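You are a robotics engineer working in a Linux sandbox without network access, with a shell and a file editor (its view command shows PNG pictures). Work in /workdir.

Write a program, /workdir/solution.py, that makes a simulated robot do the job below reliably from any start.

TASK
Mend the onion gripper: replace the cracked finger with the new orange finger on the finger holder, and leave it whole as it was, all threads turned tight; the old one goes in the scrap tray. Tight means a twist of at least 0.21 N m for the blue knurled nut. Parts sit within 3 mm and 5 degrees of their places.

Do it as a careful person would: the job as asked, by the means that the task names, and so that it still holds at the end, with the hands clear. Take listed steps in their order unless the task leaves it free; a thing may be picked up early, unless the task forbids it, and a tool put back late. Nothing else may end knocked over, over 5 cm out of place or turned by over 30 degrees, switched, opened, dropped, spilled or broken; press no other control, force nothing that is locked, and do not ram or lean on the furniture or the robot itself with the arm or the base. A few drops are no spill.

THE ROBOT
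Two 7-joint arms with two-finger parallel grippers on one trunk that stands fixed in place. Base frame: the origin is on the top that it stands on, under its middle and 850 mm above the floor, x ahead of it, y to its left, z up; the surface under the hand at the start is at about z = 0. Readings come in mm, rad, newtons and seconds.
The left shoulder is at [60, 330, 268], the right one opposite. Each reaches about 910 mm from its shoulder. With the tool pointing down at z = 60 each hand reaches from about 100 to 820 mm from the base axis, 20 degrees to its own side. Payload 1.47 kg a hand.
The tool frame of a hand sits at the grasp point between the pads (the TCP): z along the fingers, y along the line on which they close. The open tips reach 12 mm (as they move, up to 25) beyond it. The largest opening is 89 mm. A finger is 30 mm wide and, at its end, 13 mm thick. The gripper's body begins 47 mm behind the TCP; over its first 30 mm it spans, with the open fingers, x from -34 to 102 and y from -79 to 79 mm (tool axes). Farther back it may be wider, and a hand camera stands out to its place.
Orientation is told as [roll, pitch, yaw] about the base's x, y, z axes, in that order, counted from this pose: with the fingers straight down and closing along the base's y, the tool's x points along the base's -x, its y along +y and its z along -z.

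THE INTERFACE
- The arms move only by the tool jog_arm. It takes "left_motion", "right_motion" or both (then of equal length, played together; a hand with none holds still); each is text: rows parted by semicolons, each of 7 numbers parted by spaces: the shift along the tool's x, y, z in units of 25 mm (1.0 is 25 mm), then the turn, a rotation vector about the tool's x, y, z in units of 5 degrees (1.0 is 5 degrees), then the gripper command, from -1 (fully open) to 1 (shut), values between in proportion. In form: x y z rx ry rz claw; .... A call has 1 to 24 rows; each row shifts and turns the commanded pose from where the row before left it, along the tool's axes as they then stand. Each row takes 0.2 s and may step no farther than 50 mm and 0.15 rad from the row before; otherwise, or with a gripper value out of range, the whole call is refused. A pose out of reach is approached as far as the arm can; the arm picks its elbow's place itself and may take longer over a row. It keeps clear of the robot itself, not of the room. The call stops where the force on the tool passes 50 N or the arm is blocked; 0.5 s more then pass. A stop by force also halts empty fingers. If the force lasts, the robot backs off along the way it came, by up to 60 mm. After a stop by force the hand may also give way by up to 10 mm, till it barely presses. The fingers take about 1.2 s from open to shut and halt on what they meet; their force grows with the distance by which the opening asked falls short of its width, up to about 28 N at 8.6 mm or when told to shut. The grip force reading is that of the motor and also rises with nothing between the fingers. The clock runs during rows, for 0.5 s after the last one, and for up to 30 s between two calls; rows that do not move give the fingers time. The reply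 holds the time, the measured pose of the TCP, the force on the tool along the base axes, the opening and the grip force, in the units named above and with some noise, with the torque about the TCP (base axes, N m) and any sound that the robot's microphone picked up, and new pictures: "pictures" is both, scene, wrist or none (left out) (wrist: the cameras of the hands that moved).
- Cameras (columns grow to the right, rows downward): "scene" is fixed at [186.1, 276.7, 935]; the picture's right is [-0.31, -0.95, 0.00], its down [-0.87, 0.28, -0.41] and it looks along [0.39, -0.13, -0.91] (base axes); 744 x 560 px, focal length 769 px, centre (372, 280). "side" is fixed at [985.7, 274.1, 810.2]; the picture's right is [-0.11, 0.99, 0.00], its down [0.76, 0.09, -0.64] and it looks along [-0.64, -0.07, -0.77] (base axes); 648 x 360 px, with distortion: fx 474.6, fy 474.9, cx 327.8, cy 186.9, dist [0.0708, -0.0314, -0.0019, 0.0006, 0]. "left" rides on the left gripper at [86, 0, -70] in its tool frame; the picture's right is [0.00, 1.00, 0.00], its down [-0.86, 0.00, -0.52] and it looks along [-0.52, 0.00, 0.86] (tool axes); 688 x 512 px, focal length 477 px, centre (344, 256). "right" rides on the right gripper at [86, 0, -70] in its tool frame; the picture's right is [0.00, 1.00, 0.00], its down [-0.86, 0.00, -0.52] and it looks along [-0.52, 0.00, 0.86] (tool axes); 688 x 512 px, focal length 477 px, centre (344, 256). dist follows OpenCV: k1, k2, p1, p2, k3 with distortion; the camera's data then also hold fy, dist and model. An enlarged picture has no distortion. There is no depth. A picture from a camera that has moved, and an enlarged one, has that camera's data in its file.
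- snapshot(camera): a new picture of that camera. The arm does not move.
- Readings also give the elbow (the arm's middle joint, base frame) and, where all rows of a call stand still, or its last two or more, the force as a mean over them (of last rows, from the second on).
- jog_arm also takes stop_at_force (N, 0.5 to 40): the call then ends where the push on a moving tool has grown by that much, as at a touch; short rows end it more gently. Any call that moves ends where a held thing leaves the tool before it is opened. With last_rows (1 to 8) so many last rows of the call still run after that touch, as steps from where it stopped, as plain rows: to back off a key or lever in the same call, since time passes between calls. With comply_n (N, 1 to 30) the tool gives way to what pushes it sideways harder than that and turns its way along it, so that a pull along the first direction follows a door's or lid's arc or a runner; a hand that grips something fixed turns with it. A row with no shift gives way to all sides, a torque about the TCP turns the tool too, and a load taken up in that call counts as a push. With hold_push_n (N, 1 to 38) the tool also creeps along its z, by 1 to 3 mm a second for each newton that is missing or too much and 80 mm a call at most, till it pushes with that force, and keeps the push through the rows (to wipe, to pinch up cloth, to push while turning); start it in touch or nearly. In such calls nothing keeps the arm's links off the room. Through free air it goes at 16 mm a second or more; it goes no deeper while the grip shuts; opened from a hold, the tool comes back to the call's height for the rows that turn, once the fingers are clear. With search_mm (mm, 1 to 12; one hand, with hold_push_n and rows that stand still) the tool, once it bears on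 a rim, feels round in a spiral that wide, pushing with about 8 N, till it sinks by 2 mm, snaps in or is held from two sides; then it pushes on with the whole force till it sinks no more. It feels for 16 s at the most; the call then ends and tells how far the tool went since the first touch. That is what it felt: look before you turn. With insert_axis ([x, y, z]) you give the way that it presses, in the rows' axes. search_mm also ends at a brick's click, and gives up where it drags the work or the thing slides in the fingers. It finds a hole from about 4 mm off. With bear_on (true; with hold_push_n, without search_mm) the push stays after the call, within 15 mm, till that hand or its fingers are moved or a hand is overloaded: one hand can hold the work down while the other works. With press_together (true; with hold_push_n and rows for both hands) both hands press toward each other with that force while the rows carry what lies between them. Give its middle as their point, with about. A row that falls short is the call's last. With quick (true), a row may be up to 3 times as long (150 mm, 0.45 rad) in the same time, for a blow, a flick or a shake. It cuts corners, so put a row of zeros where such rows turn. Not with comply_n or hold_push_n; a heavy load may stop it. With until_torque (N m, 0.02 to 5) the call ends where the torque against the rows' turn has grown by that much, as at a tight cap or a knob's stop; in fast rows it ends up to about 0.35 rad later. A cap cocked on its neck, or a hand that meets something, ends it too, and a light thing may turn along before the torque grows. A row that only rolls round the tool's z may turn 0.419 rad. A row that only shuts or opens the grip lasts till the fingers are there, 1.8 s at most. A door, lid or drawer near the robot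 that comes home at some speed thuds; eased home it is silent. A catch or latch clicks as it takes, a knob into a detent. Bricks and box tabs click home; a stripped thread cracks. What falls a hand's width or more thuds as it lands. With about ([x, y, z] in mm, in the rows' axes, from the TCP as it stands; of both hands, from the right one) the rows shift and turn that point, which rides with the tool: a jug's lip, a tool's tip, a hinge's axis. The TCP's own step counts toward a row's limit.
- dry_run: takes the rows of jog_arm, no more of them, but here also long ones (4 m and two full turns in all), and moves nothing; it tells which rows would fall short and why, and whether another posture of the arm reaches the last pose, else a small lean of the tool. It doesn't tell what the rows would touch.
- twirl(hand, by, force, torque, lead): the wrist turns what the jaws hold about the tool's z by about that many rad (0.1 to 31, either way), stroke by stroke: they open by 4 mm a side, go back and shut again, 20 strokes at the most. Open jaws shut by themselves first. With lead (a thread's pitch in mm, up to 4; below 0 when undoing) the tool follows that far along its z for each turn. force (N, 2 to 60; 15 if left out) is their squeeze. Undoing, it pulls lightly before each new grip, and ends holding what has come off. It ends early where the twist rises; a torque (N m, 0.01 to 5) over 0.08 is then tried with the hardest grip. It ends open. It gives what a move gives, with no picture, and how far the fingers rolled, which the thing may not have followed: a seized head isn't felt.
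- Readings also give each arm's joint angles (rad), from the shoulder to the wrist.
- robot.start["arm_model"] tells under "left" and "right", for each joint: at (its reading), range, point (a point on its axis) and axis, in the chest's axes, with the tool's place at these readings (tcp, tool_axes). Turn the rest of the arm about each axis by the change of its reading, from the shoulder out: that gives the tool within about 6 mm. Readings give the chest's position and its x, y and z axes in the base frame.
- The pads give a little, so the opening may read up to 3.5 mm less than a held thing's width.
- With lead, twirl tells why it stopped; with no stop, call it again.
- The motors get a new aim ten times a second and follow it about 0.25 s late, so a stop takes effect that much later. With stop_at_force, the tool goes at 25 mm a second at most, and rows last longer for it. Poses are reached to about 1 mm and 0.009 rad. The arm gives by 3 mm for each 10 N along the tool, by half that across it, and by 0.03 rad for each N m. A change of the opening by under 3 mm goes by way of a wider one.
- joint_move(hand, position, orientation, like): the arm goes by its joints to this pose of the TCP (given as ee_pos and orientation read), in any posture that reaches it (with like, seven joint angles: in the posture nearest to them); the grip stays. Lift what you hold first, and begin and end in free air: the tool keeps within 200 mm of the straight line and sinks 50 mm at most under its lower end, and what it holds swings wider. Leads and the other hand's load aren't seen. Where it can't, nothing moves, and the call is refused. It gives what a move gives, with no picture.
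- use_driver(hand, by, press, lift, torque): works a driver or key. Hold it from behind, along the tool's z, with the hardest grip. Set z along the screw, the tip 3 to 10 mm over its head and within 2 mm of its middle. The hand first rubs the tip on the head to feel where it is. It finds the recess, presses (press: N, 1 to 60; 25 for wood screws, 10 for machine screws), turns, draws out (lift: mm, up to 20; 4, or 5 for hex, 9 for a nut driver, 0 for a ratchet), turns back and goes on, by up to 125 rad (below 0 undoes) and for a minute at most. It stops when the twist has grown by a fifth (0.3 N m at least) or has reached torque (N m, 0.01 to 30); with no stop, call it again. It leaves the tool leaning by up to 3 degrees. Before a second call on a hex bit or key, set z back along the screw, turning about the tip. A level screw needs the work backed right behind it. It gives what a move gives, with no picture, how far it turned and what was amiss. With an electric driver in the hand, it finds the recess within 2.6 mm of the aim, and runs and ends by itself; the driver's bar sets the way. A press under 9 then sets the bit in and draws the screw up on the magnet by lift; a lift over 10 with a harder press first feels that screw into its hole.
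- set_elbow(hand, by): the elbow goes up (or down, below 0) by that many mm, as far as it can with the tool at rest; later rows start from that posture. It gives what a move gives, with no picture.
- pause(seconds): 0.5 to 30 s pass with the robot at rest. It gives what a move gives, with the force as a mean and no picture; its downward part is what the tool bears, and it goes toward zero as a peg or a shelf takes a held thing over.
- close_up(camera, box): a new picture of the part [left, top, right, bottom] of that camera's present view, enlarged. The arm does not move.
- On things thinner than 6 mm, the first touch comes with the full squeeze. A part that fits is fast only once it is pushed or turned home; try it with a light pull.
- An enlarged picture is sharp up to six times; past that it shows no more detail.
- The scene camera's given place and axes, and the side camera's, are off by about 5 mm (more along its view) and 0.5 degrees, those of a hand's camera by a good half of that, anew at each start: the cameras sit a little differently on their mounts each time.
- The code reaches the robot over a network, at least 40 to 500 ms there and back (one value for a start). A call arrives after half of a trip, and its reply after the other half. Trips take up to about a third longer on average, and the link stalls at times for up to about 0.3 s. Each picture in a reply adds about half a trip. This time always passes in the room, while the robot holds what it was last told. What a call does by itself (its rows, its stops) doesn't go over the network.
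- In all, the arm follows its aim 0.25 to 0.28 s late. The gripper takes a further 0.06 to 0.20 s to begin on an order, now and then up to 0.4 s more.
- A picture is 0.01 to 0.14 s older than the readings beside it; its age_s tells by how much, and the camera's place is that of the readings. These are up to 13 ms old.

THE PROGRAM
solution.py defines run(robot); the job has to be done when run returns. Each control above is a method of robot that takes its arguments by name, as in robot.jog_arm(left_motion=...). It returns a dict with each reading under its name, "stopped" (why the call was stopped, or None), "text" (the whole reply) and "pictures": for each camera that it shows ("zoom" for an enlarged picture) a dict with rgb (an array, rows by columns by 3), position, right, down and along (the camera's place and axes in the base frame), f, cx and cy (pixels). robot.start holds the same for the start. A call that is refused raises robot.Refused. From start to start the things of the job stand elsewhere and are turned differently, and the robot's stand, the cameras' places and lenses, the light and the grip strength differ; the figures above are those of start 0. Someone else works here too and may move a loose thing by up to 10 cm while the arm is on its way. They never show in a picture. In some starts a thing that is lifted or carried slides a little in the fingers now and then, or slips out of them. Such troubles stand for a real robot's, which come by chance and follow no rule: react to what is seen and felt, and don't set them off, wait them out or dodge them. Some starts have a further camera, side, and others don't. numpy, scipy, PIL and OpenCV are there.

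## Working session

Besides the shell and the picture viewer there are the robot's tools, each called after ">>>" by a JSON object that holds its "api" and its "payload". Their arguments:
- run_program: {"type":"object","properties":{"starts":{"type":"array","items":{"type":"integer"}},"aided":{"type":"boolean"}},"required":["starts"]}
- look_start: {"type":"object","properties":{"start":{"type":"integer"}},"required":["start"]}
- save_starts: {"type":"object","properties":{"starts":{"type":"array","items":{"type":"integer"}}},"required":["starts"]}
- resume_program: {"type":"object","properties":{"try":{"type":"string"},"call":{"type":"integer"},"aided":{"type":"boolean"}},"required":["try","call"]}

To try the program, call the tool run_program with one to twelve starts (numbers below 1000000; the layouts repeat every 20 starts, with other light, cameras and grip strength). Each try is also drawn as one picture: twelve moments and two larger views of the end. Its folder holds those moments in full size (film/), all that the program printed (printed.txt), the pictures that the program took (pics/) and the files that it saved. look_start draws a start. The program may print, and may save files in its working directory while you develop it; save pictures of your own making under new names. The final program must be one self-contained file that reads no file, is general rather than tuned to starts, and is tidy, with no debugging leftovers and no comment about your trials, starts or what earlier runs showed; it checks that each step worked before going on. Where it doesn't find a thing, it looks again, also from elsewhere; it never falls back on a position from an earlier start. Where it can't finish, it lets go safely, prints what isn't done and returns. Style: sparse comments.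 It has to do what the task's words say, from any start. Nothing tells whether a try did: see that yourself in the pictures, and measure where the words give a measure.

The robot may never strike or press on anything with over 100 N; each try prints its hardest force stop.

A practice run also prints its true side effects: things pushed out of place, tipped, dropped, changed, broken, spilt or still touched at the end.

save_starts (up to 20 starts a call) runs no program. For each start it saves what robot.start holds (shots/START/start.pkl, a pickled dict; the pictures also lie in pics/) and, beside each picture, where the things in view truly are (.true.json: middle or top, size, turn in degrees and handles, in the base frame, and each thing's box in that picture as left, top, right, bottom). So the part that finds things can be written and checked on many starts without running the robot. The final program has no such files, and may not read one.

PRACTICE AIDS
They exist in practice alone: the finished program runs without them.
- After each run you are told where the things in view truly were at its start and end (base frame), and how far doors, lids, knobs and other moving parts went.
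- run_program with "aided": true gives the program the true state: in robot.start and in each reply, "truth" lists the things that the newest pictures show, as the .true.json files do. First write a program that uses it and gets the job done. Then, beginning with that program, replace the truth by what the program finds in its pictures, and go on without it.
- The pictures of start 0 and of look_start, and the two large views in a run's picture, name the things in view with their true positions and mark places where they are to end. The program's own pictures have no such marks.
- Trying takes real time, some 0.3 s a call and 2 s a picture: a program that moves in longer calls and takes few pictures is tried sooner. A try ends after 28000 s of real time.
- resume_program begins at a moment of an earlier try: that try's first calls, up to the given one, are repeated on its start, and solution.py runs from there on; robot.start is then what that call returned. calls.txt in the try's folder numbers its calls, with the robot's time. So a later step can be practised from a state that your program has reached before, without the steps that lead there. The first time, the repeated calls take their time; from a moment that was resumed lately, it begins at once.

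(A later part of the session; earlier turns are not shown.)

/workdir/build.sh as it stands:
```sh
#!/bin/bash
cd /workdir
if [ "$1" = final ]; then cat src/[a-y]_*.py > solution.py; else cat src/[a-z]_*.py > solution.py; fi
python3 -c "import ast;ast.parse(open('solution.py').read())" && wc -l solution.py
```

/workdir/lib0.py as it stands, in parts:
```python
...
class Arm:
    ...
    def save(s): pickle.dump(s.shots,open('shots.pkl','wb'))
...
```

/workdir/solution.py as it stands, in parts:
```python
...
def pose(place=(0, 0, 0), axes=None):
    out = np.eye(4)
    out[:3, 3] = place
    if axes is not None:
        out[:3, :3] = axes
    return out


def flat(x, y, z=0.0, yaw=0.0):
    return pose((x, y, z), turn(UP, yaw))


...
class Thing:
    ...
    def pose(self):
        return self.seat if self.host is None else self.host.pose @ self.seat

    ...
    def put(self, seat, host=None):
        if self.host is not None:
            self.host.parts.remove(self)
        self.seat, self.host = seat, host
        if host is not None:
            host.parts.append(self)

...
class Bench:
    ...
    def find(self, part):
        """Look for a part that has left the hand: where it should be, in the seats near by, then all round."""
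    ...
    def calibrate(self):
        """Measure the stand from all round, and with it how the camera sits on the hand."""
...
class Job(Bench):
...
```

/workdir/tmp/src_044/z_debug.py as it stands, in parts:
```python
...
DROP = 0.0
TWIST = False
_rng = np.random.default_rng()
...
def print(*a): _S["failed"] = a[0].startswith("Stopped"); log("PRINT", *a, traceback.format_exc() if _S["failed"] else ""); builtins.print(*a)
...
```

```bash
cd /workdir && cmp solution.py tmp/sol_044.py && python3 - <<'E'
from PIL import Image
import glob
rows=[]
for s in (323,325):
    f=sorted(glob.glob(f'runs/045_start{s}/pics/*left.png'))
    print(len(f),f[-2:])
    rows.append([Image.open(x).convert('RGB') for x in f[-2:]])
w,h=rows[0][0].size
m=Image.new('RGB',(2*w,2*h))
for i,r in enumerate(rows):
    for k,im in enumerate(r): m.paste(im,(k*w,i*h))
m.save('tmp/end_323_325.png')
E
sed -i 's/^TWIST = False/TWIST = True/' src/z_debug.py && ./build.sh && sed -i 's/^TWIST = True/TWIST = False/' src/z_debug.py && cat >> solution.py <<'E'

def _run(robot):
    j = Job(robot); j.arm.opening = j.arm.width
    j.stand.put(flat(*j.arm.pose[:2, 3], 0, 85))
    j.calibrate()
E
```

```text
75 ['runs/045_start323/pics/392_left.png', 'runs/045_start323/pics/395_left.png']
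75 ['runs/045_start325/pics/394_left.png', 'runs/045_start325/pics/396_left.png']
1553 solution.py
```

View /workdir/tmp/end_323_325.png

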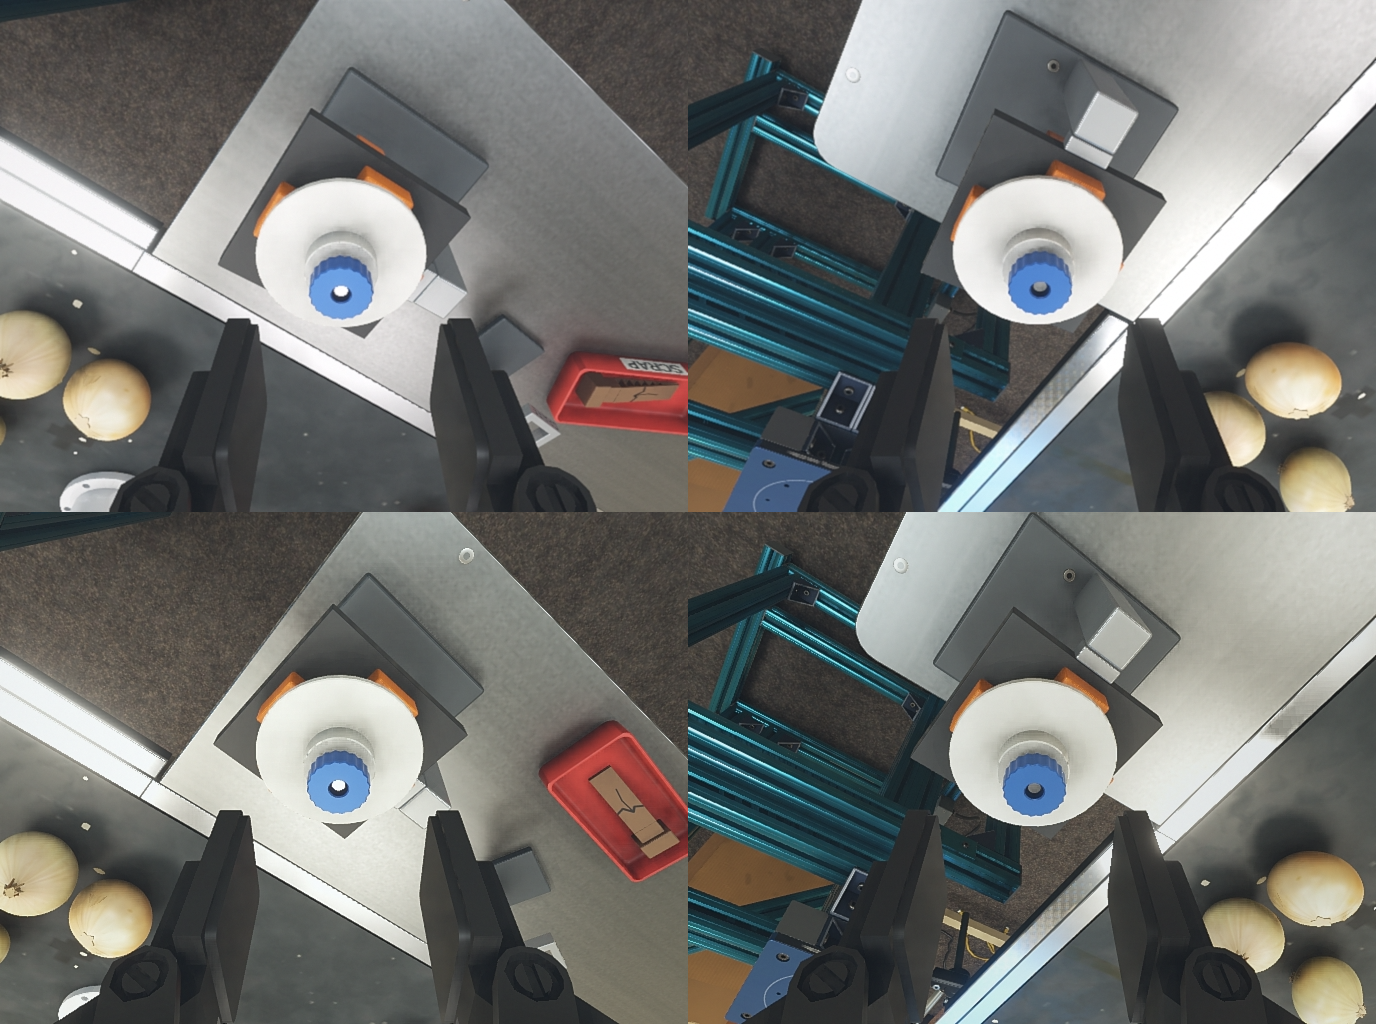

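>>> {"api": "resume_program", "payload": {"try": "045_start323", "call": 351, "aided": true}}

```text
start 323: the program ran to its end; ended at 638 s after 57 calls; force stops 0; side effects: none; picture: runs/046_start323/film.png
truly, at the start (base frame, mm): onion gripper middle [551.0, 359.0, 77.0], turned -176.0 degrees; orange finger middle [552.0, 343.0, 76.0], turned -176.0 degrees; orange finger middle [584.0, 379.0, 76.0], turned -86.0 degrees; orange finger middle [516.0, 374.0, 76.0], turned -86.0 degrees; orange finger middle [500.0, 155.0, 62.0], turned 86.0 degrees; round cover middle [549.0, 376.0, 132.0], turned -175.0 degrees; blue knurled nut middle [550.0, 376.0, 149.0], turned -176.0 degrees; cracked finger middle [547.0, 410.0, 76.0], turned -176.0 degrees; grip scrap top [547.0, 18.0, 4.0], turned 120.0 degrees; onion middle [266.0, 496.0, 36.0], turned 0.0 degrees; onion middle [258.0, 417.0, 31.0], turned 0.0 degrees; onion middle [250.0, 20.0, 31.0], turned 0.0 degrees; onion middle [124.0, 510.0, 33.0], turned 0.0 degrees; finger holder middle [500.0, 155.0, 47.0], turned 86.0 degrees
truly, at the end (base frame, mm): onion gripper middle [551.0, 359.0, 77.0], turned -176.0 degrees; orange finger middle [552.0, 342.0, 76.0], turned -176.0 degrees; orange finger middle [583.0, 379.0, 76.0], turned -86.0 degrees; orange finger middle [547.0, 411.0, 76.0], turned -176.0 degrees; round cover middle [550.0, 376.0, 132.0], turned -175.0 degrees; blue knurled nut middle [550.0, 376.0, 149.0], turned 86.0 degrees; cracked finger middle [546.0, 22.0, 11.0], turned 29.0 degrees; grip scrap top [547.0, 18.0, 4.0], turned 120.0 degrees; finger holder middle [500.0, 155.0, 47.0], turned 86.0 degrees; onion middle [258.0, 417.0, 31.0],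 turned 0.0 degrees; onion middle [266.0, 496.0, 36.0], turned 0.0 degrees; onion middle [179.0, -620.0, 36.0], turned 0.0 degrees; scrap tray middle [547.0, 18.0, 13.0], turned 120.0 degrees; onion middle [240.0, -310.0, 36.0], turned 0.0 degrees; onion middle [40.0, -470.0, 36.0], turned 0.0 degrees
```

```bash
cd /workdir && cat > tmp/probe_read.py <<'E'
import pickle,sys,re
for run in sys.argv[1:]:
    shots=pickle.load(open(f'runs/{run}/shots.pkl','rb'))
    seen={}
    for s in shots:
        for x in s['truth']:
            if x['name']=='orange finger': seen.setdefault((round(x['centre'][0]/12),round(x['centre'][1]/12)),x['centre'])
    print(run,'orange fingers',list(seen.values()))
    print(' ',' | '.join(l.split('TWIST')[1].strip() for l in open(f'runs/{run}/log.txt') if 'TWIST' in l))
E
python3 tmp/probe_read.py 046_start323
```

```text
046_start323 orange fingers [[552.0, 342.0, 76.0], [584.0, 379.0, 76.0], [516.0, 374.0, 76.0], [547.0, 411.0, 76.0]]
  1 0.01 -174.29 [-176.0, 83.0] | 1 0.24 -174.35 [-176.0, 82.0] | 1 0.27 -174.98 [-176.0, 82.0] | -1 -0.06 -175.1 [-176.0, 82.0] | -1 -0.14 -174.81 [-176.0, 82.0] | -1 -0.14 -174.52 [-176.0, 82.0] | -1 -0.22 -174.18 [-176.0, 82.0] | -1 -0.15 -173.78 [-176.0, 82.0] | -1 -0.2 -173.49 [-176.0, 83.0] | -1 -0.22 -173.09 [-176.0, 83.0] | -1 -0.21 -172.4 [-176.0, 83.0] | -1 -0.02 -172.23 [-176.0, 83.0] | -1 -0.26 -171.89 [-176.0, 84.0] | -1 -0.28 -171.49 [-176.0, 84.0] | -1 -0.06 -171.09 [-176.0, 84.0] | -1 -0.27 -170.4 [-176.0, 85.0] | -1 -0.1 -170.17 [-176.0, 85.0] | -1 -0.27 -169.83 [-176.0, 85.0] | -1 -0.25 -169.54 [-176.0, 86.0]
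```

>>> {"api": "resume_program", "payload": {"try": "045_start325", "call": 351, "aided": true}}

```text
start 325: the program ran to its end; ended at 765 s after 58 calls; force stops 0; side effects: none; picture: runs/047_start325/film.png
truly, at the start (base frame, mm): onion gripper middle [573.0, 380.0, 77.0], turned 177.0 degrees; orange finger middle [572.0, 363.0, 76.0], turned 177.0 degrees; orange finger middle [608.0, 395.0, 76.0], turned -93.0 degrees; orange finger middle [540.0, 399.0, 76.0], turned -93.0 degrees; orange finger middle [518.0, 140.0, 62.0], turned 69.0 degrees; round cover middle [574.0, 397.0, 132.0], turned 177.0 degrees; blue knurled nut middle [574.0, 397.0, 149.0], turned 177.0 degrees; cracked finger middle [576.0, 431.0, 76.0], turned 177.0 degrees; grip scrap top [640.0, 142.0, 4.0], turned 84.0 degrees; onion middle [250.0, 20.0, 31.0], turned 0.0 degrees; finger holder middle [518.0, 140.0, 47.0], turned 69.0 degrees; onion middle [266.0, 496.0, 36.0], turned 0.0 degrees; onion middle [258.0, 417.0, 31.0], turned 0.0 degrees; scrap tray middle [640.0, 142.0, 13.0], turned 84.0 degrees
truly, at the end (base frame, mm): onion gripper middle [573.0, 380.0, 77.0], turned 177.0 degrees; orange finger middle [572.0, 363.0, 76.0], turned 177.0 degrees; orange finger middle [608.0, 395.0, 76.0], turned -93.0 degrees; orange finger middle [540.0, 399.0, 76.0], turned -93.0 degrees; orange finger middle [575.0, 432.0, 76.0], turned 178.0 degrees; round cover middle [528.0, -25.0, 9.0], turned 159.0 degrees; blue knurled nut middle [558.0, 231.0, 8.0], turned -91.0 degrees; cracked finger middle [639.0, 132.0, 11.0], turned 174.0 degrees; grip scrap top [640.0, 142.0, 4.0], turned 84.0 degrees; finger holder middle [518.0, 140.0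, 47.0], turned 69.0 degrees; onion middle [179.0, -620.0, 36.0], turned 0.0 degrees; scrap tray middle [640.0, 142.0, 13.0], turned 84.0 degrees; onion middle [240.0, -310.0, 36.0], turned 0.0 degrees; onion middle [40.0, -470.0, 36.0], turned 0.0 degrees
Traceback (most recent call last):
  File "solution.py", line 1530, in run
    try: _run(Spy(robot))
         ~~~~^^^^^^^^^^^^
  File "solution.py", line 1558, in _run
    j.calibrate()
    ~~~~~~~~~~~^^
  File "solution.py", line 1509, in g
    try: r = f(self, *a, **k)
             ~^^^^^^^^^^^^^^^
  File "solution.py", line 1509, in g
    try: r = f(self, *a, **k)
             ~^^^^^^^^^^^^^^^
  File "solution.py", line 959, in calibrate
    raise Trouble("the onion gripper could not be measured")
<run_path>.Trouble: the onion gripper could not be measured
```

>>> {"api": "resume_program", "payload": {"try": "045_start329", "call": 346, "aided": true}}

```text
start 329: the program ran to its end; ended at 767 s after 58 calls; force stops 0; side effects: none; picture: runs/048_start329/film.png
truly, at the start (base frame, mm): onion gripper middle [509.0, 353.0, 77.0], turned 166.0 degrees; orange finger middle [505.0, 337.0, 76.0], turned 166.0 degrees; orange finger middle [546.0, 362.0, 76.0], turned -104.0 degrees; orange finger middle [480.0, 378.0, 76.0], turned -104.0 degrees; orange finger middle [502.0, 181.0, 62.0], turned 98.0 degrees; round cover middle [513.0, 370.0, 132.0], turned 166.0 degrees; blue knurled nut middle [513.0, 370.0, 149.0], turned 166.0 degrees; cracked finger middle [521.0, 403.0, 76.0], turned 166.0 degrees; grip scrap top [644.0, 66.0, 4.0], turned 93.0 degrees; onion middle [250.0, 20.0, 31.0], turned 0.0 degrees; finger holder middle [502.0, 181.0, 47.0], turned 98.0 degrees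; onion middle [266.0, 496.0, 36.0], turned 0.0 degrees; onion middle [258.0, 417.0, 31.0], turned 0.0 degrees; scrap tray middle [644.0, 66.0, 13.0], turned 93.0 degrees
truly, at the end (base frame, mm): onion gripper middle [508.0, 354.0, 77.0], turned 167.0 degrees; orange finger middle [504.0, 338.0, 76.0], turned 167.0 degrees; orange finger middle [545.0, 363.0, 76.0], turned -103.0 degrees; orange finger middle [479.0, 379.0, 76.0], turned -103.0 degrees; orange finger middle [520.0, 404.0, 76.0], turned 167.0 degrees; round cover middle [504.0, 43.0, 9.0], turned 146.0 degrees; blue knurled nut middle [622.0, 255.0, 8.0], turned 84.0 degrees; cracked finger middle [644.0, 67.0, 11.0], turned 3.0 degrees; grip scrap top [644.0, 66.0, 4.0], turned 93.0 degrees; finger holder middle [502.0, 181.0, 47.0], turned 98.0 degrees; onion middle [179.0, -620.0, 36.0], turned 0.0 degrees; onion middle [240.0, -310.0, 36.0], turned 0.0 degrees; scrap tray middle [644.0, 66.0, 13.0], turned 93.0 degrees; onion middle [40.0, -470.0, 36.0], turned 0.0 degrees; onion middle [258.0, 417.0, 31.0], turned 0.0 degrees
Traceback (most recent call last):
  File "solution.py", line 1530, in run
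    try: _run(Spy(robot))
         ~~~~^^^^^^^^^^^^
  File "solution.py", line 1558, in _run
    j.calibrate()
    ~~~~~~~~~~~^^
  File "solution.py", line 1509, in g
    try: r = f(self, *a, **k)
             ~^^^^^^^^^^^^^^^
  File "solution.py", line 1509, in g
    try: r = f(self, *a, **k)
             ~^^^^^^^^^^^^^^^
  File "solution.py", line 959, in calibrate
    raise Trouble("the onion gripper could not be measured")
<run_path>.Trouble: the onion gripper could not be measured
```

```bash
cd /workdir && cp tmp/sol_044.py solution.py && ls runs/048_start329 runs/048_start329/film runs/045_start329/film && head -5 runs/048_start329/calls.txt && head -8 runs/048_start329/log.txt | cut -c1-220 && head -8 runs/047_start325/log.txt | cut -c1-220 && head -6 runs/046_start323/log.txt | cut -c1-220; python3 - <<'E'
import json,glob
for s in (325,329):
    f=sorted(glob.glob(f'/workdir/runs/045_start{s}/pics/*left.json'))[-1]
    print(s,json.load(open(f)))
E
```

```text
runs/045_start329/film:
00_0s.png
01_38s.png
02_63s.png
03_92s.png
04_119s.png
05_151s.png
06_207s.png
07_260s.png
08_327s.png
09_412s.png
10_511s.png
11_603s.png

runs/048_start329:
calls.txt
film
film.png
log.txt
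pics
printed.txt
shots.pkl
solution.py

runs/048_start329/film:
00_0s.png
01_38s.png
02_77s.png
03_104s.png
04_133s.png
05_195s.png
06_244s.png
07_344s.png
08_433s.png
09_534s.png
10_739s.png
11_767s.png
1 4.1 s jog_arm
2 14.3 s jog_arm
3 14.4 s snapshot
4 20.9 s jog_arm
5 20.9 s snapshot
   0.0 #0  > calibrate
 607.3 #1     . jog_a l  [479.7, 361.5, 327.7] [  0.    0.3 -98.8] F [-0.5, -0.2, 0.4] Tz 0.02 w 43.2 j6 1.8 j7 2.072 el 451 
 608.5 #2     . jog_a l  [480.7, 362.9, 327.4] [  0.    0.2 -75.3] F [1.0, 0.6, -0.5] Tz -0.03 w 43.2 j6 1.7 j7 2.431 el 463 
 608.5 #3   spot share 0.55 False onion gripper [480.1 362.3 0.0 y85 l0.0] err [-29.4  -9.1  -0.5] true yaw 167.0 tilt 0
 608.5 #3   > search onion gripper
 614.6 #4      . jog_a l  [482.2, 451.3, 350.5] [  0.2  -0.1 -78.6] F [0.2, 0.2, -0.5] Tz -0.02 w 43.2 j6 1.8 j7 2.19 el 456 
 614.6 #5    spot share 0.57 False onion gripper [480.1 362.3 0.0 y85 l0.0] err [-29.4  -9.1  -0.5] true yaw 167.0 tilt 0
 625.0 #6      . jog_a l  [479.9, 291.9, 351.5] [  0.    0.1 100.8] F [-0.4, -0.9, 0.7] Tz 0.02 w 43.2 j6 2.2 j7 -0.372 el 373 
   0.0 #0  > calibrate
 602.2 #1     . jog_a l  [554.4, 409.5, 311.9] [ -0.5   0.2 147.3] F [-0.3, 0.3, -0.4] Tz -0.04 w 43.3 j6 2.2 j7 0.08 el 346 
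 606.6 #2     . jog_a l  [553.9, 409.1, 329.8] [  0.1   0.1 -70.5] F [-0.1, 0.3, 0.0] Tz -0.02 w 43.3 j6 2.0 j7 2.505 el 394 
 606.6 #3   spot share 0.53 False onion gripper [554.6 409.4 0.0 y85 l0.0] err [-19.9  12.   -0.5] true yaw 177.0 tilt 0
 606.6 #3   > search onion gripper
 614.3 #4      . jog_a l  [548.3, 498.2, 352.4] [  0.3   0.  -75.6] F [0.0, 0.8, 0.1] Tz 0.01 w 43.3 j6 2.1 j7 2.206 el 398 
 614.3 #5    spot share 0.63 True onion gripper [570.3 398.9 0.0 y87 l0.0] err [-3.6  1.5 -0.5] true yaw 177.0 tilt 0
 621.6 #6     . jog_a l  [570.1, 400.7, 309.0] [  0.3   0.  -72.4] F [0.4, 0.5, 0.3] Tz 0.02 w 43.3 j6 2.0 j7 2.478 el 382 
   0.0 #0  > calibrate
 577.3 #1     . jog_a l  [585.0, 357.9, 326.3] [  0.3  -0.3 -77. ] F [-0.1, -0.5, -0.7] Tz -0.01 w 43.7 j6 1.4 j7 1.737 el 548 
 577.3 #2   spot share 0.93 True onion gripper [550.7 375.4 0.0 y94 l0.0] err [ 1.  -1.1 -0.5] true yaw -176.0 tilt 0
 583.5 #3     . jog_a l  [551.6, 376.0, 306.2] [  0.2  -0.3 -74.7] F [-0.4, 1.2, -0.7] Tz 0.01 w 43.7 j6 1.3 j7 1.738 el 558 
 586.8 #5     . jog_a l  [551.0, 374.9, 215.6] [   0.4   -0.2 -164.7] F [-0.8, 0.4, 0.1] Tz -0.01 w 43.7 j6 1.1 j7 0.166 el 554 
 590.2 #7     . jog_a l  [551.1, 375.4, 261.9] [ -0.3   0.4 105.1] F [0.3, 0.7, 0.2] Tz -0.01 w 43.7 j6 1.2 j7 -1.405 el 558 
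325 {'position': [645.1, 293.1, 336.2], 'right': [-0.8339, -0.5519, -0.0011], 'down': [-0.4714, 0.7113, 0.5213], 'along': [-0.2869, 0.4353, -0.8533], 'f': 476.6, 'cx': 344.0, 'cy': 256.0, 'age_s': 0.038}
329 {'position': [394.5, 421.2, 336.1], 'right': [0.3777, 0.9259, 0.0024], 'down': [0.791, -0.324, 0.519], 'along': [0.4814, -0.1942, -0.8547], 'f': 476.6, 'cx': 344.0, 'cy': 256.0, 'age_s': 0.03}
```

View /workdir/runs/045_start329/film.png

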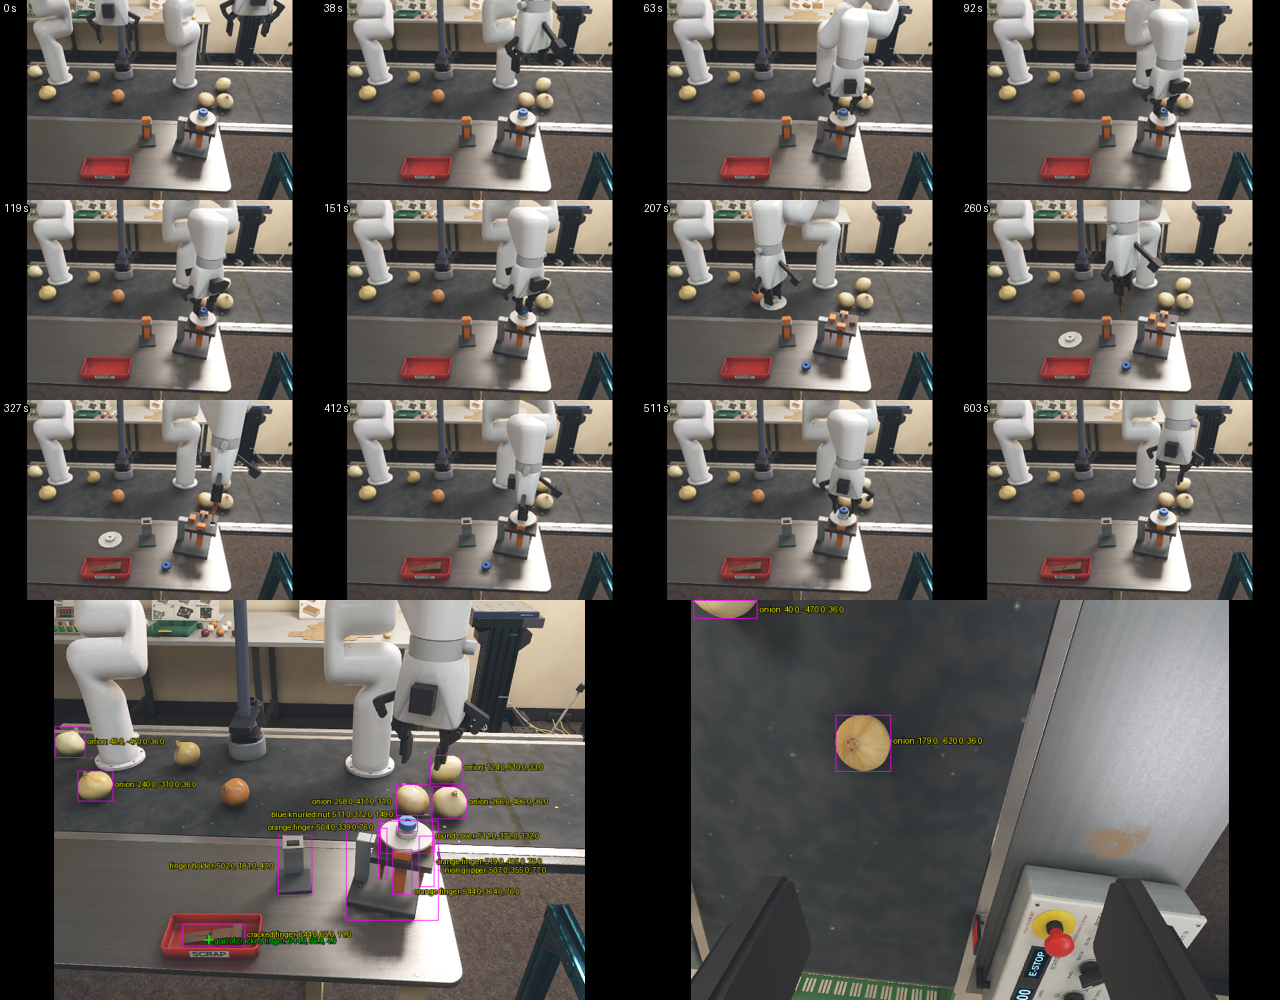

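View /workdir/runs/048_start329/film.png

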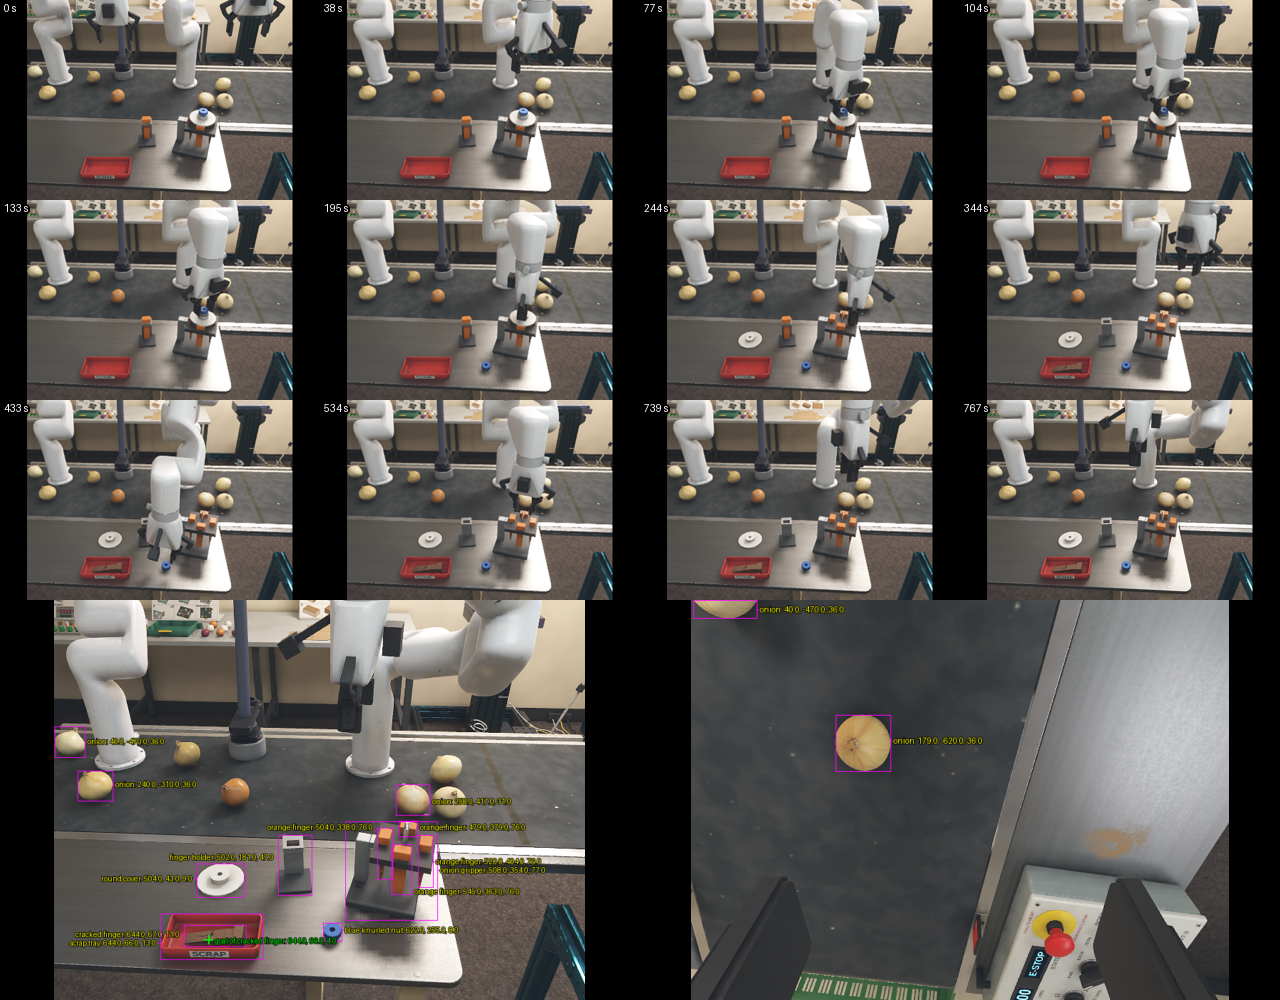

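```bash
cd /workdir && grep -c twirl runs/044_*/calls.txt runs/045_*/calls.txt | sed 's/runs\///;s/\/calls.txt//' | paste -sd' '; sed -i 's/^TWIST = False/TWIST = True/' src/z_debug.py && ./build.sh && sed -i 's/^TWIST = True/TWIST = False/' src/z_debug.py && grep -n "^TWIST\|^DROP" solution.py && head -n 1442 solution.py | cmp - tmp/sol_044.py && echo "job code identical"
```

```text
044_start310:1 044_start311:1 044_start312:1 044_start313:1 044_start314:1 044_start315:1 044_start316:1 044_start317:1 044_start318:1 044_start319:1 045_start320:1 045_start321:1 045_start322:1 045_start323:1 045_start324:1 045_start325:1 045_start326:1 045_start327:1 045_start328:1 045_start329:1
1553 solution.py
1460:DROP = 0.0
1461:TWIST = True
job code identical
```

>>> {"api": "run_program", "payload": {"starts": [314,318,321,325,327,329], "aided": true}}

```text
start 314: the program ran to its end; ended at 769 s after 446 calls; force stops 0; side effects: none; picture: runs/049_start314/film.png
truly, at the start (base frame, mm): onion gripper middle [229.0, 509.0, 77.0], turned -164.0 degrees; orange finger middle [234.0, 493.0, 76.0], turned -164.0 degrees; orange finger middle [257.0, 535.0, 76.0], turned -74.0 degrees; orange finger middle [192.0, 516.0, 76.0], turned -74.0 degrees; orange finger middle [285.0, 275.0, 62.0], turned 114.0 degrees; round cover middle [224.0, 526.0, 132.0], turned -165.0 degrees; blue knurled nut middle [225.0, 526.0, 149.0], turned -164.0 degrees; cracked finger middle [215.0, 558.0, 76.0], turned -164.0 degrees; grip scrap top [383.0, 272.0, 4.0], turned 86.0 degrees; finger holder middle [285.0, 275.0, 47.0], turned 114.0 degrees; scrap tray middle [383.0, 272.0, 13.0], turned 86.0 degrees
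truly, at the end (base frame, mm): onion gripper middle [227.0, 512.0, 77.0], turned -161.0 degrees; orange finger middle [233.0, 497.0, 76.0], turned -161.0 degrees; orange finger middle [254.0, 540.0, 76.0], turned -71.0 degrees; orange finger middle [189.0, 518.0, 76.0], turned -71.0 degrees; orange finger middle [210.0, 561.0, 76.0], turned -161.0 degrees; round cover middle [221.0, 529.0, 132.0], turned -162.0 degrees; blue knurled nut middle [222.0, 529.0, 149.0], turned -147.0 degrees; cracked finger middle [382.0, 276.0, 11.0], turned -4.0 degrees; grip scrap top [383.0, 272.0, 4.0], turned 86.0 degrees; onion middle [8.0, 567.0, 31.0], turned 0.0 degrees; onion middle [16.0, 646.0, 36.0], turned 0.0 degrees; finger holder middle [285.0, 275.0, 47.0], turned 114.0 degrees; scrap tray middle [383.0, 272.0, 13.0], turned 86.0 degrees
The onion gripper is mended.

start 318: the program ran to its end; ended at 794 s after 418 calls; force stops 0; side effects: none; picture: runs/049_start318/film.png
truly, at the start (base frame, mm): onion gripper middle [449.0, 347.0, 77.0], turned -173.0 degrees; orange finger middle [451.0, 330.0, 76.0], turned -173.0 degrees; orange finger middle [480.0, 368.0, 76.0], turned -83.0 degrees; orange finger middle [413.0, 360.0, 76.0], turned -83.0 degrees; orange finger middle [479.0, 104.0, 62.0], turned 100.0 degrees; round cover middle [446.0, 364.0, 132.0], turned -173.0 degrees; blue knurled nut middle [446.0, 364.0, 149.0], turned -173.0 degrees; cracked finger middle [442.0, 398.0, 76.0], turned -173.0 degrees; grip scrap top [574.0, 114.0, 4.0], turned 85.0 degrees; finger holder middle [479.0, 104.0, 47.0], turned 100.0 degrees; onion middle [216.0, 496.0, 36.0], turned 0.0 degrees; onion middle [208.0, 417.0, 31.0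], turned 0.0 degrees; scrap tray middle [574.0, 114.0, 13.0], turned 85.0 degrees; onion middle [200.0, 20.0, 31.0], turned 0.0 degrees; onion middle [74.0, 510.0, 33.0], turned 0.0 degrees
truly, at the end (base frame, mm): onion gripper middle [448.0, 347.0, 77.0], turned -173.0 degrees; orange finger middle [451.0, 331.0, 76.0], turned -173.0 degrees; orange finger middle [480.0, 369.0, 76.0], turned -83.0 degrees; orange finger middle [442.0, 399.0, 76.0], turned -173.0 degrees; round cover middle [445.0, 365.0, 132.0], turned -173.0 degrees; blue knurled nut middle [446.0, 364.0, 149.0], turned -53.0 degrees; cracked finger middle [572.0, 118.0, 11.0], turned -6.0 degrees; grip scrap top [574.0, 114.0, 4.0], turned 85.0 degrees; onion middle [208.0, 417.0, 31.0], turned 0.0 degrees; finger holder middle [479.0, 104.0, 47.0], turned 100.0 degrees; onion middle [216.0, 496.0, 36.0], turned 0.0 degrees; scrap tray middle [574.0, 114.0, 13.0], turned 85.0 degrees; onion middle [129.0, -620.0, 36.0], turned 0.0 degrees; onion middle [190.0, -310.0, 36.0], turned 0.0 degrees; onion middle [74.0, 510.0, 33.0], turned 0.0 degrees
The onion gripper is mended.

start 321: the program ran to its end; ended at 829 s after 428 calls; force stops 0; side effects: none; picture: runs/049_start321/film.png
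truly, at the start (base frame, mm): onion gripper middle [456.0, 298.0, 77.0], turned 171.0 degrees; orange finger middle [454.0, 281.0, 76.0], turned 171.0 degrees; orange finger middle [425.0, 320.0, 76.0], turned -99.0 degrees; orange finger middle [475.0, 81.0, 62.0], turned 59.0 degrees; round cover middle [459.0, 315.0, 132.0], turned 172.0 degrees; blue knurled nut middle [459.0, 315.0, 149.0], turned 171.0 degrees; cracked finger middle [464.0, 348.0, 76.0], turned 171.0 degrees; grip scrap top [589.0, 128.0, 4.0], turned 89.0 degrees; finger holder middle [475.0, 81.0, 47.0], turned 59.0 degrees; onion middle [200.0, -30.0, 31.0], turned 0.0 degrees; scrap tray middle [589.0, 128.0, 13.0], turned 89.0 degrees; onion middle [216.0, 446.0, 36.0], turned 0.0 degrees
truly, at the end (base frame, mm): onion gripper middle [456.0, 298.0, 77.0], turned 172.0 degrees; orange finger middle [454.0, 282.0, 76.0], turned 172.0 degrees; orange finger middle [492.0, 310.0, 76.0], turned -98.0 degrees; orange finger middle [425.0, 320.0, 76.0], turned -98.0 degrees; orange finger middle [463.0, 349.0, 76.0], turned 172.0 degrees; round cover middle [459.0, 316.0, 132.0], turned 172.0 degrees; blue knurled nut middle [458.0, 315.0, 149.0], turned -146.0 degrees; cracked finger middle [587.0, 133.0, 11.0], turned -1.0 degrees; grip scrap top [589.0, 127.0, 4.0], turned 89.0 degrees; finger holder middle [475.0, 81.0, 47.0], turned 59.0 degrees; scrap tray middle [589.0, 127.0, 13.0], turned 89.0 degrees; onion middle [208.0, 367.0, 31.0], turned 0.0 degrees; onion middle [216.0, 446.0, 36.0], turned 0.0 degrees; onion middle [129.0, -670.0, 36.0], turned 0.0 degrees
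The onion gripper is mended.

start 325: the program ran to its end; ended at 703 s after 420 calls; force stops 0; side effects: none; picture: runs/049_start325/film.png
truly, at the start (base frame, mm): onion gripper middle [573.0, 380.0, 77.0], turned 177.0 degrees; orange finger middle [572.0, 363.0, 76.0], turned 177.0 degrees; orange finger middle [608.0, 395.0, 76.0], turned -93.0 degrees; orange finger middle [540.0, 399.0, 76.0], turned -93.0 degrees; orange finger middle [518.0, 140.0, 62.0], turned 69.0 degrees; round cover middle [574.0, 397.0, 132.0], turned 177.0 degrees; blue knurled nut middle [574.0, 397.0, 149.0], turned 177.0 degrees; cracked finger middle [576.0, 431.0, 76.0], turned 177.0 degrees; grip scrap top [640.0, 142.0, 4.0], turned 84.0 degrees; onion middle [250.0, 20.0, 31.0], turned 0.0 degrees; finger holder middle [518.0, 140.0, 47.0], turned 69.0 degrees; onion middle [266.0, 496.0, 36.0], turned 0.0 degrees; onion middle [258.0, 417.0, 31.0], turned 0.0 degrees; scrap tray middle [640.0, 142.0, 13.0], turned 84.0 degrees
truly, at the end (base frame, mm): onion gripper middle [573.0, 380.0, 77.0], turned 177.0 degrees; orange finger middle [572.0, 363.0, 76.0], turned 177.0 degrees; orange finger middle [608.0, 395.0, 76.0], turned -93.0 degrees; orange finger middle [576.0, 431.0, 76.0], turned 177.0 degrees; round cover middle [575.0, 397.0, 132.0], turned -180.0 degrees; blue knurled nut middle [574.0, 397.0, 149.0], turned -23.0 degrees; cracked finger middle [640.0, 140.0, 11.0], turned 174.0 degrees; grip scrap top [640.0, 142.0, 4.0], turned 84.0 degrees; finger holder middle [518.0, 140.0, 47.0], turned 69.0 degrees; scrap tray middle [640.0, 142.0, 13.0], turned 84.0 degrees; onion middle [258.0, 417.0, 31.0], turned 0.0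 degrees; onion middle [266.0, 496.0, 36.0], turned 0.0 degrees; onion middle [179.0, -620.0, 36.0], turned 0.0 degrees; onion middle [240.0, -310.0, 36.0], turned 0.0 degrees; onion middle [40.0, -470.0, 36.0], turned 0.0 degrees
The onion gripper is mended.

start 327: the program ran to its end; ended at 758 s after 418 calls; force stops 0; side effects: none; picture: runs/049_start327/film.png
truly, at the start (base frame, mm): onion gripper middle [514.0, 364.0, 77.0], turned 164.0 degrees; orange finger middle [510.0, 348.0, 76.0], turned 164.0 degrees; orange finger middle [552.0, 371.0, 76.0], turned -106.0 degrees; orange finger middle [486.0, 390.0, 76.0], turned -106.0 degrees; orange finger middle [511.0, 122.0, 62.0], turned 130.0 degrees; round cover middle [519.0, 381.0, 132.0], turned 164.0 degrees; blue knurled nut middle [519.0, 381.0, 149.0], turned 164.0 degrees; cracked finger middle [528.0, 413.0, 76.0], turned 164.0 degrees; grip scrap top [615.0, 29.0, 4.0], turned 97.0 degrees; onion middle [250.0, 20.0, 31.0], turned 0.0 degrees; finger holder middle [511.0, 122.0, 47.0], turned 130.0 degrees; onion middle [266.0, 496.0, 36.0], turned 0.0 degrees; onion middle [258.0, 417.0, 31.0], turned 0.0 degrees; scrap tray middle [615.0, 29.0, 13.0], turned 97.0 degrees
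truly, at the end (base frame, mm): onion gripper middle [514.0, 364.0, 77.0], turned 164.0 degrees; orange finger middle [510.0, 348.0, 76.0], turned 164.0 degrees; orange finger middle [551.0, 371.0, 76.0], turned -106.0 degrees; orange finger middle [486.0, 390.0, 76.0], turned -106.0 degrees; orange finger middle [528.0, 414.0, 76.0], turned 164.0 degrees; round cover middle [519.0, 381.0, 132.0], turned 164.0 degrees; blue knurled nut middle [519.0, 381.0, 149.0], turned -14.0 degrees; cracked finger middle [616.0, 30.0, 11.0], turned 8.0 degrees; grip scrap top [615.0, 29.0, 4.0], turned 97.0 degrees; finger holder middle [511.0, 122.0, 47.0], turned 130.0 degrees; onion middle [258.0, 417.0, 31.0], turned 0.0 degrees; onion middle [266.0, 496.0, 36.0], turned 0.0 degrees; onion middle [179.0, -620.0, 36.0], turned 0.0 degrees; onion middle [240.0, -310.0, 36.0], turned 0.0 degrees; scrap tray middle [615.0, 29.0, 13.0], turned 97.0 degrees; onion middle [40.0, -470.0, 36.0], turned 0.0 degrees
The onion gripper is mended.

start 329: the program ran to its end; ended at 659 s after 408 calls; force stops 0; side effects: none; picture: runs/049_start329/film.png
truly, at the start (base frame, mm): onion gripper middle [509.0, 353.0, 77.0], turned 166.0 degrees; orange finger middle [505.0, 337.0, 76.0], turned 166.0 degrees; orange finger middle [546.0, 362.0, 76.0], turned -104.0 degrees; orange finger middle [480.0, 378.0, 76.0], turned -104.0 degrees; orange finger middle [502.0, 181.0, 62.0], turned 98.0 degrees; round cover middle [513.0, 370.0, 132.0], turned 166.0 degrees; blue knurled nut middle [513.0, 370.0, 149.0], turned 166.0 degrees; cracked finger middle [521.0, 403.0, 76.0], turned 166.0 degrees; grip scrap top [644.0, 66.0, 4.0], turned 93.0 degrees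; onion middle [250.0, 20.0, 31.0], turned 0.0 degrees; finger holder middle [502.0, 181.0, 47.0], turned 98.0 degrees; onion middle [266.0, 496.0, 36.0], turned 0.0 degrees; onion middle [258.0, 417.0, 31.0], turned 0.0 degrees; scrap tray middle [644.0, 66.0, 13.0], turned 93.0 degrees
truly, at the end (base frame, mm): onion gripper middle [508.0, 354.0, 77.0], turned 167.0 degrees; orange finger middle [504.0, 338.0, 76.0], turned 167.0 degrees; orange finger middle [545.0, 364.0, 76.0], turned -103.0 degrees; orange finger middle [479.0, 379.0, 76.0], turned -103.0 degrees; orange finger middle [520.0, 404.0, 76.0], turned 167.0 degrees; round cover middle [512.0, 372.0, 132.0], turned 167.0 degrees; blue knurled nut middle [512.0, 371.0, 149.0], turned 143.0 degrees; cracked finger middle [644.0, 67.0, 11.0], turned 3.0 degrees; grip scrap top [644.0, 66.0, 4.0], turned 93.0 degrees; finger holder middle [502.0, 181.0, 47.0], turned 98.0 degrees; onion middle [258.0, 417.0, 31.0], turned 0.0 degrees; onion middle [266.0, 496.0, 36.0], turned 0.0 degrees; onion middle [179.0, -620.0, 36.0], turned 0.0 degrees; scrap tray middle [644.0, 66.0, 13.0], turned 93.0 degrees; onion middle [240.0, -310.0, 36.0], turned 0.0 degrees; onion middle [40.0, -470.0, 36.0], turned 0.0 degrees
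The onion gripper is mended.
```

```bash
cd /workdir && cp tmp/sol_044.py solution.py && python3 - <<'E'
import re,pickle
for s in (314,318,321,325,327,329):
    L=open(f'runs/049_start{s}/log.txt').read().split('\n')
    T=[l.split('TWIST')[1].split(None,3) for l in L if 'TWIST' in l]
    print(s,'on ',[(t[1],t[3]) for t in T if t[0]=='1'][::3], [(t[1],t[3]) for t in T if t[0]=='1'][-1])
    print('    off',' '.join(t[1] for t in T if t[0]=='-1'),'| end',T[-1][3])
    print('   ',[l[l.find('['+"'"):][:230] for l in L if '. twirl' in l])
    print('    fingers seen at the end', max(sum(x['name']=='orange finger' and abs(x['centre'][2]-76)<1.5 for x in sh['truth']) for sh in pickle.load(open(f'runs/049_start{s}/shots.pkl','rb'))[-45:]))
E
cmp solution.py tmp/sol_044.py && echo restored
```

```text
314 on  [('0.26', '[-161.0, -149.0]')] ('0.28', '[-161.0, -150.0]')
    off 0.05 -0.04 -0.08 -0.2 -0.14 -0.21 -0.16 -0.06 -0.19 -0.19 -0.1 -0.23 -0.04 -0.11 -0.16 -0.17 | end [-161.0, -147.0]
    ["['fingers rolled: 0.471', 'strokes: 2', 'stopped: the twist at the wrist rose to the torque asked for']"]
    fingers seen at the end 4
318 on  [('0.13', '[-173.0, -59.0]'), ('0.11', '[-173.0, -59.0]'), ('0.1', '[-173.0, -59.0]'), ('0.08', '[-173.0, -60.0]'), ('0.05', '[-173.0, -60.0]'), ('0.04', '[-173.0, -60.0]')] ('0.04', '[-173.0, -60.0]')
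    off 0.04 -0.13 -0.1 -0.09 -0.17 -0.19 -0.09 -0.18 -0.06 -0.19 -0.09 -0.11 -0.22 -0.16 -0.1 -0.1 | end [-173.0, -53.0]
    ["['fingers rolled: 0.192', 'strokes: 2', 'stopped: the twist at the wrist rose to the torque asked for']"]
    fingers seen at the end 4
321 on  [('0.2', '[172.0, -149.0]'), ('0.25', '[172.0, -149.0]'), ('0.06', '[172.0, -150.0]'), ('0.14', '[172.0, -150.0]'), ('0.16', '[172.0, -150.0]'), ('0.12', '[172.0, -150.0]')] ('0.12', '[172.0, -150.0]')
    off -0.07 -0.16 -0.17 -0.05 -0.21 -0.27 -0.06 -0.21 -0.26 -0.11 -0.2 -0.11 -0.17 -0.17 -0.16 -0.2 | end [172.0, -146.0]
    ["['fingers rolled: 0.017', 'strokes: 2', 'stopped: the twist at the wrist rose to the torque asked for']"]
    fingers seen at the end 4
325 on  [('0.16', '[177.0, -27.0]'), ('0.2', '[177.0, -27.0]'), ('0.17', '[177.0, -27.0]'), ('0.16', '[177.0, -28.0]'), ('0.12', '[177.0, -28.0]'), ('0.13', '[177.0, -28.0]')] ('0.13', '[177.0, -28.0]')
    off 0.13 -0.16 -0.15 -0.2 -0.15 -0.24 -0.17 -0.13 -0.08 -0.23 -0.22 -0.17 -0.06 -0.12 -0.28 -0.23 | end [177.0, -23.0]
    ["['fingers rolled: 0.017', 'strokes: 2', 'stopped: the twist at the wrist rose to the torque asked for']"]
    fingers seen at the end 4
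327 on  [('-0.02', '[164.0, -19.0]'), ('0.09', '[164.0, -19.0]'), ('0.09', '[164.0, -19.0]'), ('0.16', '[164.0, -20.0]'), ('0.23', '[164.0, -20.0]'), ('0.12', '[164.0, -20.0]')] ('0.12', '[164.0, -20.0]')
    off 0.03 -0.16 -0.23 -0.14 -0.29 -0.09 -0.11 -0.12 -0.18 -0.21 -0.22 -0.17 -0.2 -0.22 -0.13 -0.23 | end [164.0, -15.0]
    ["['fingers rolled: 0.017', 'strokes: 2', 'stopped: the twist at the wrist rose to the torque asked for']"]
    fingers seen at the end 4
329 on  [('0.03', '[167.0, 141.0]'), ('0.24', '[167.0, 140.0]'), ('0.23', '[167.0, 139.0]')] ('0.28', '[167.0, 138.0]')
    off 0.09 -0.08 -0.23 -0.14 -0.18 -0.14 -0.15 -0.21 0.01 -0.11 -0.17 -0.2 -0.07 -0.13 -0.1 -0.13 | end [167.0, 143.0]
    ["['fingers rolled: 0.367', 'strokes: 2', 'stopped: the twist at the wrist rose to the torque asked for']"]
    fingers seen at the end 4
restored
```

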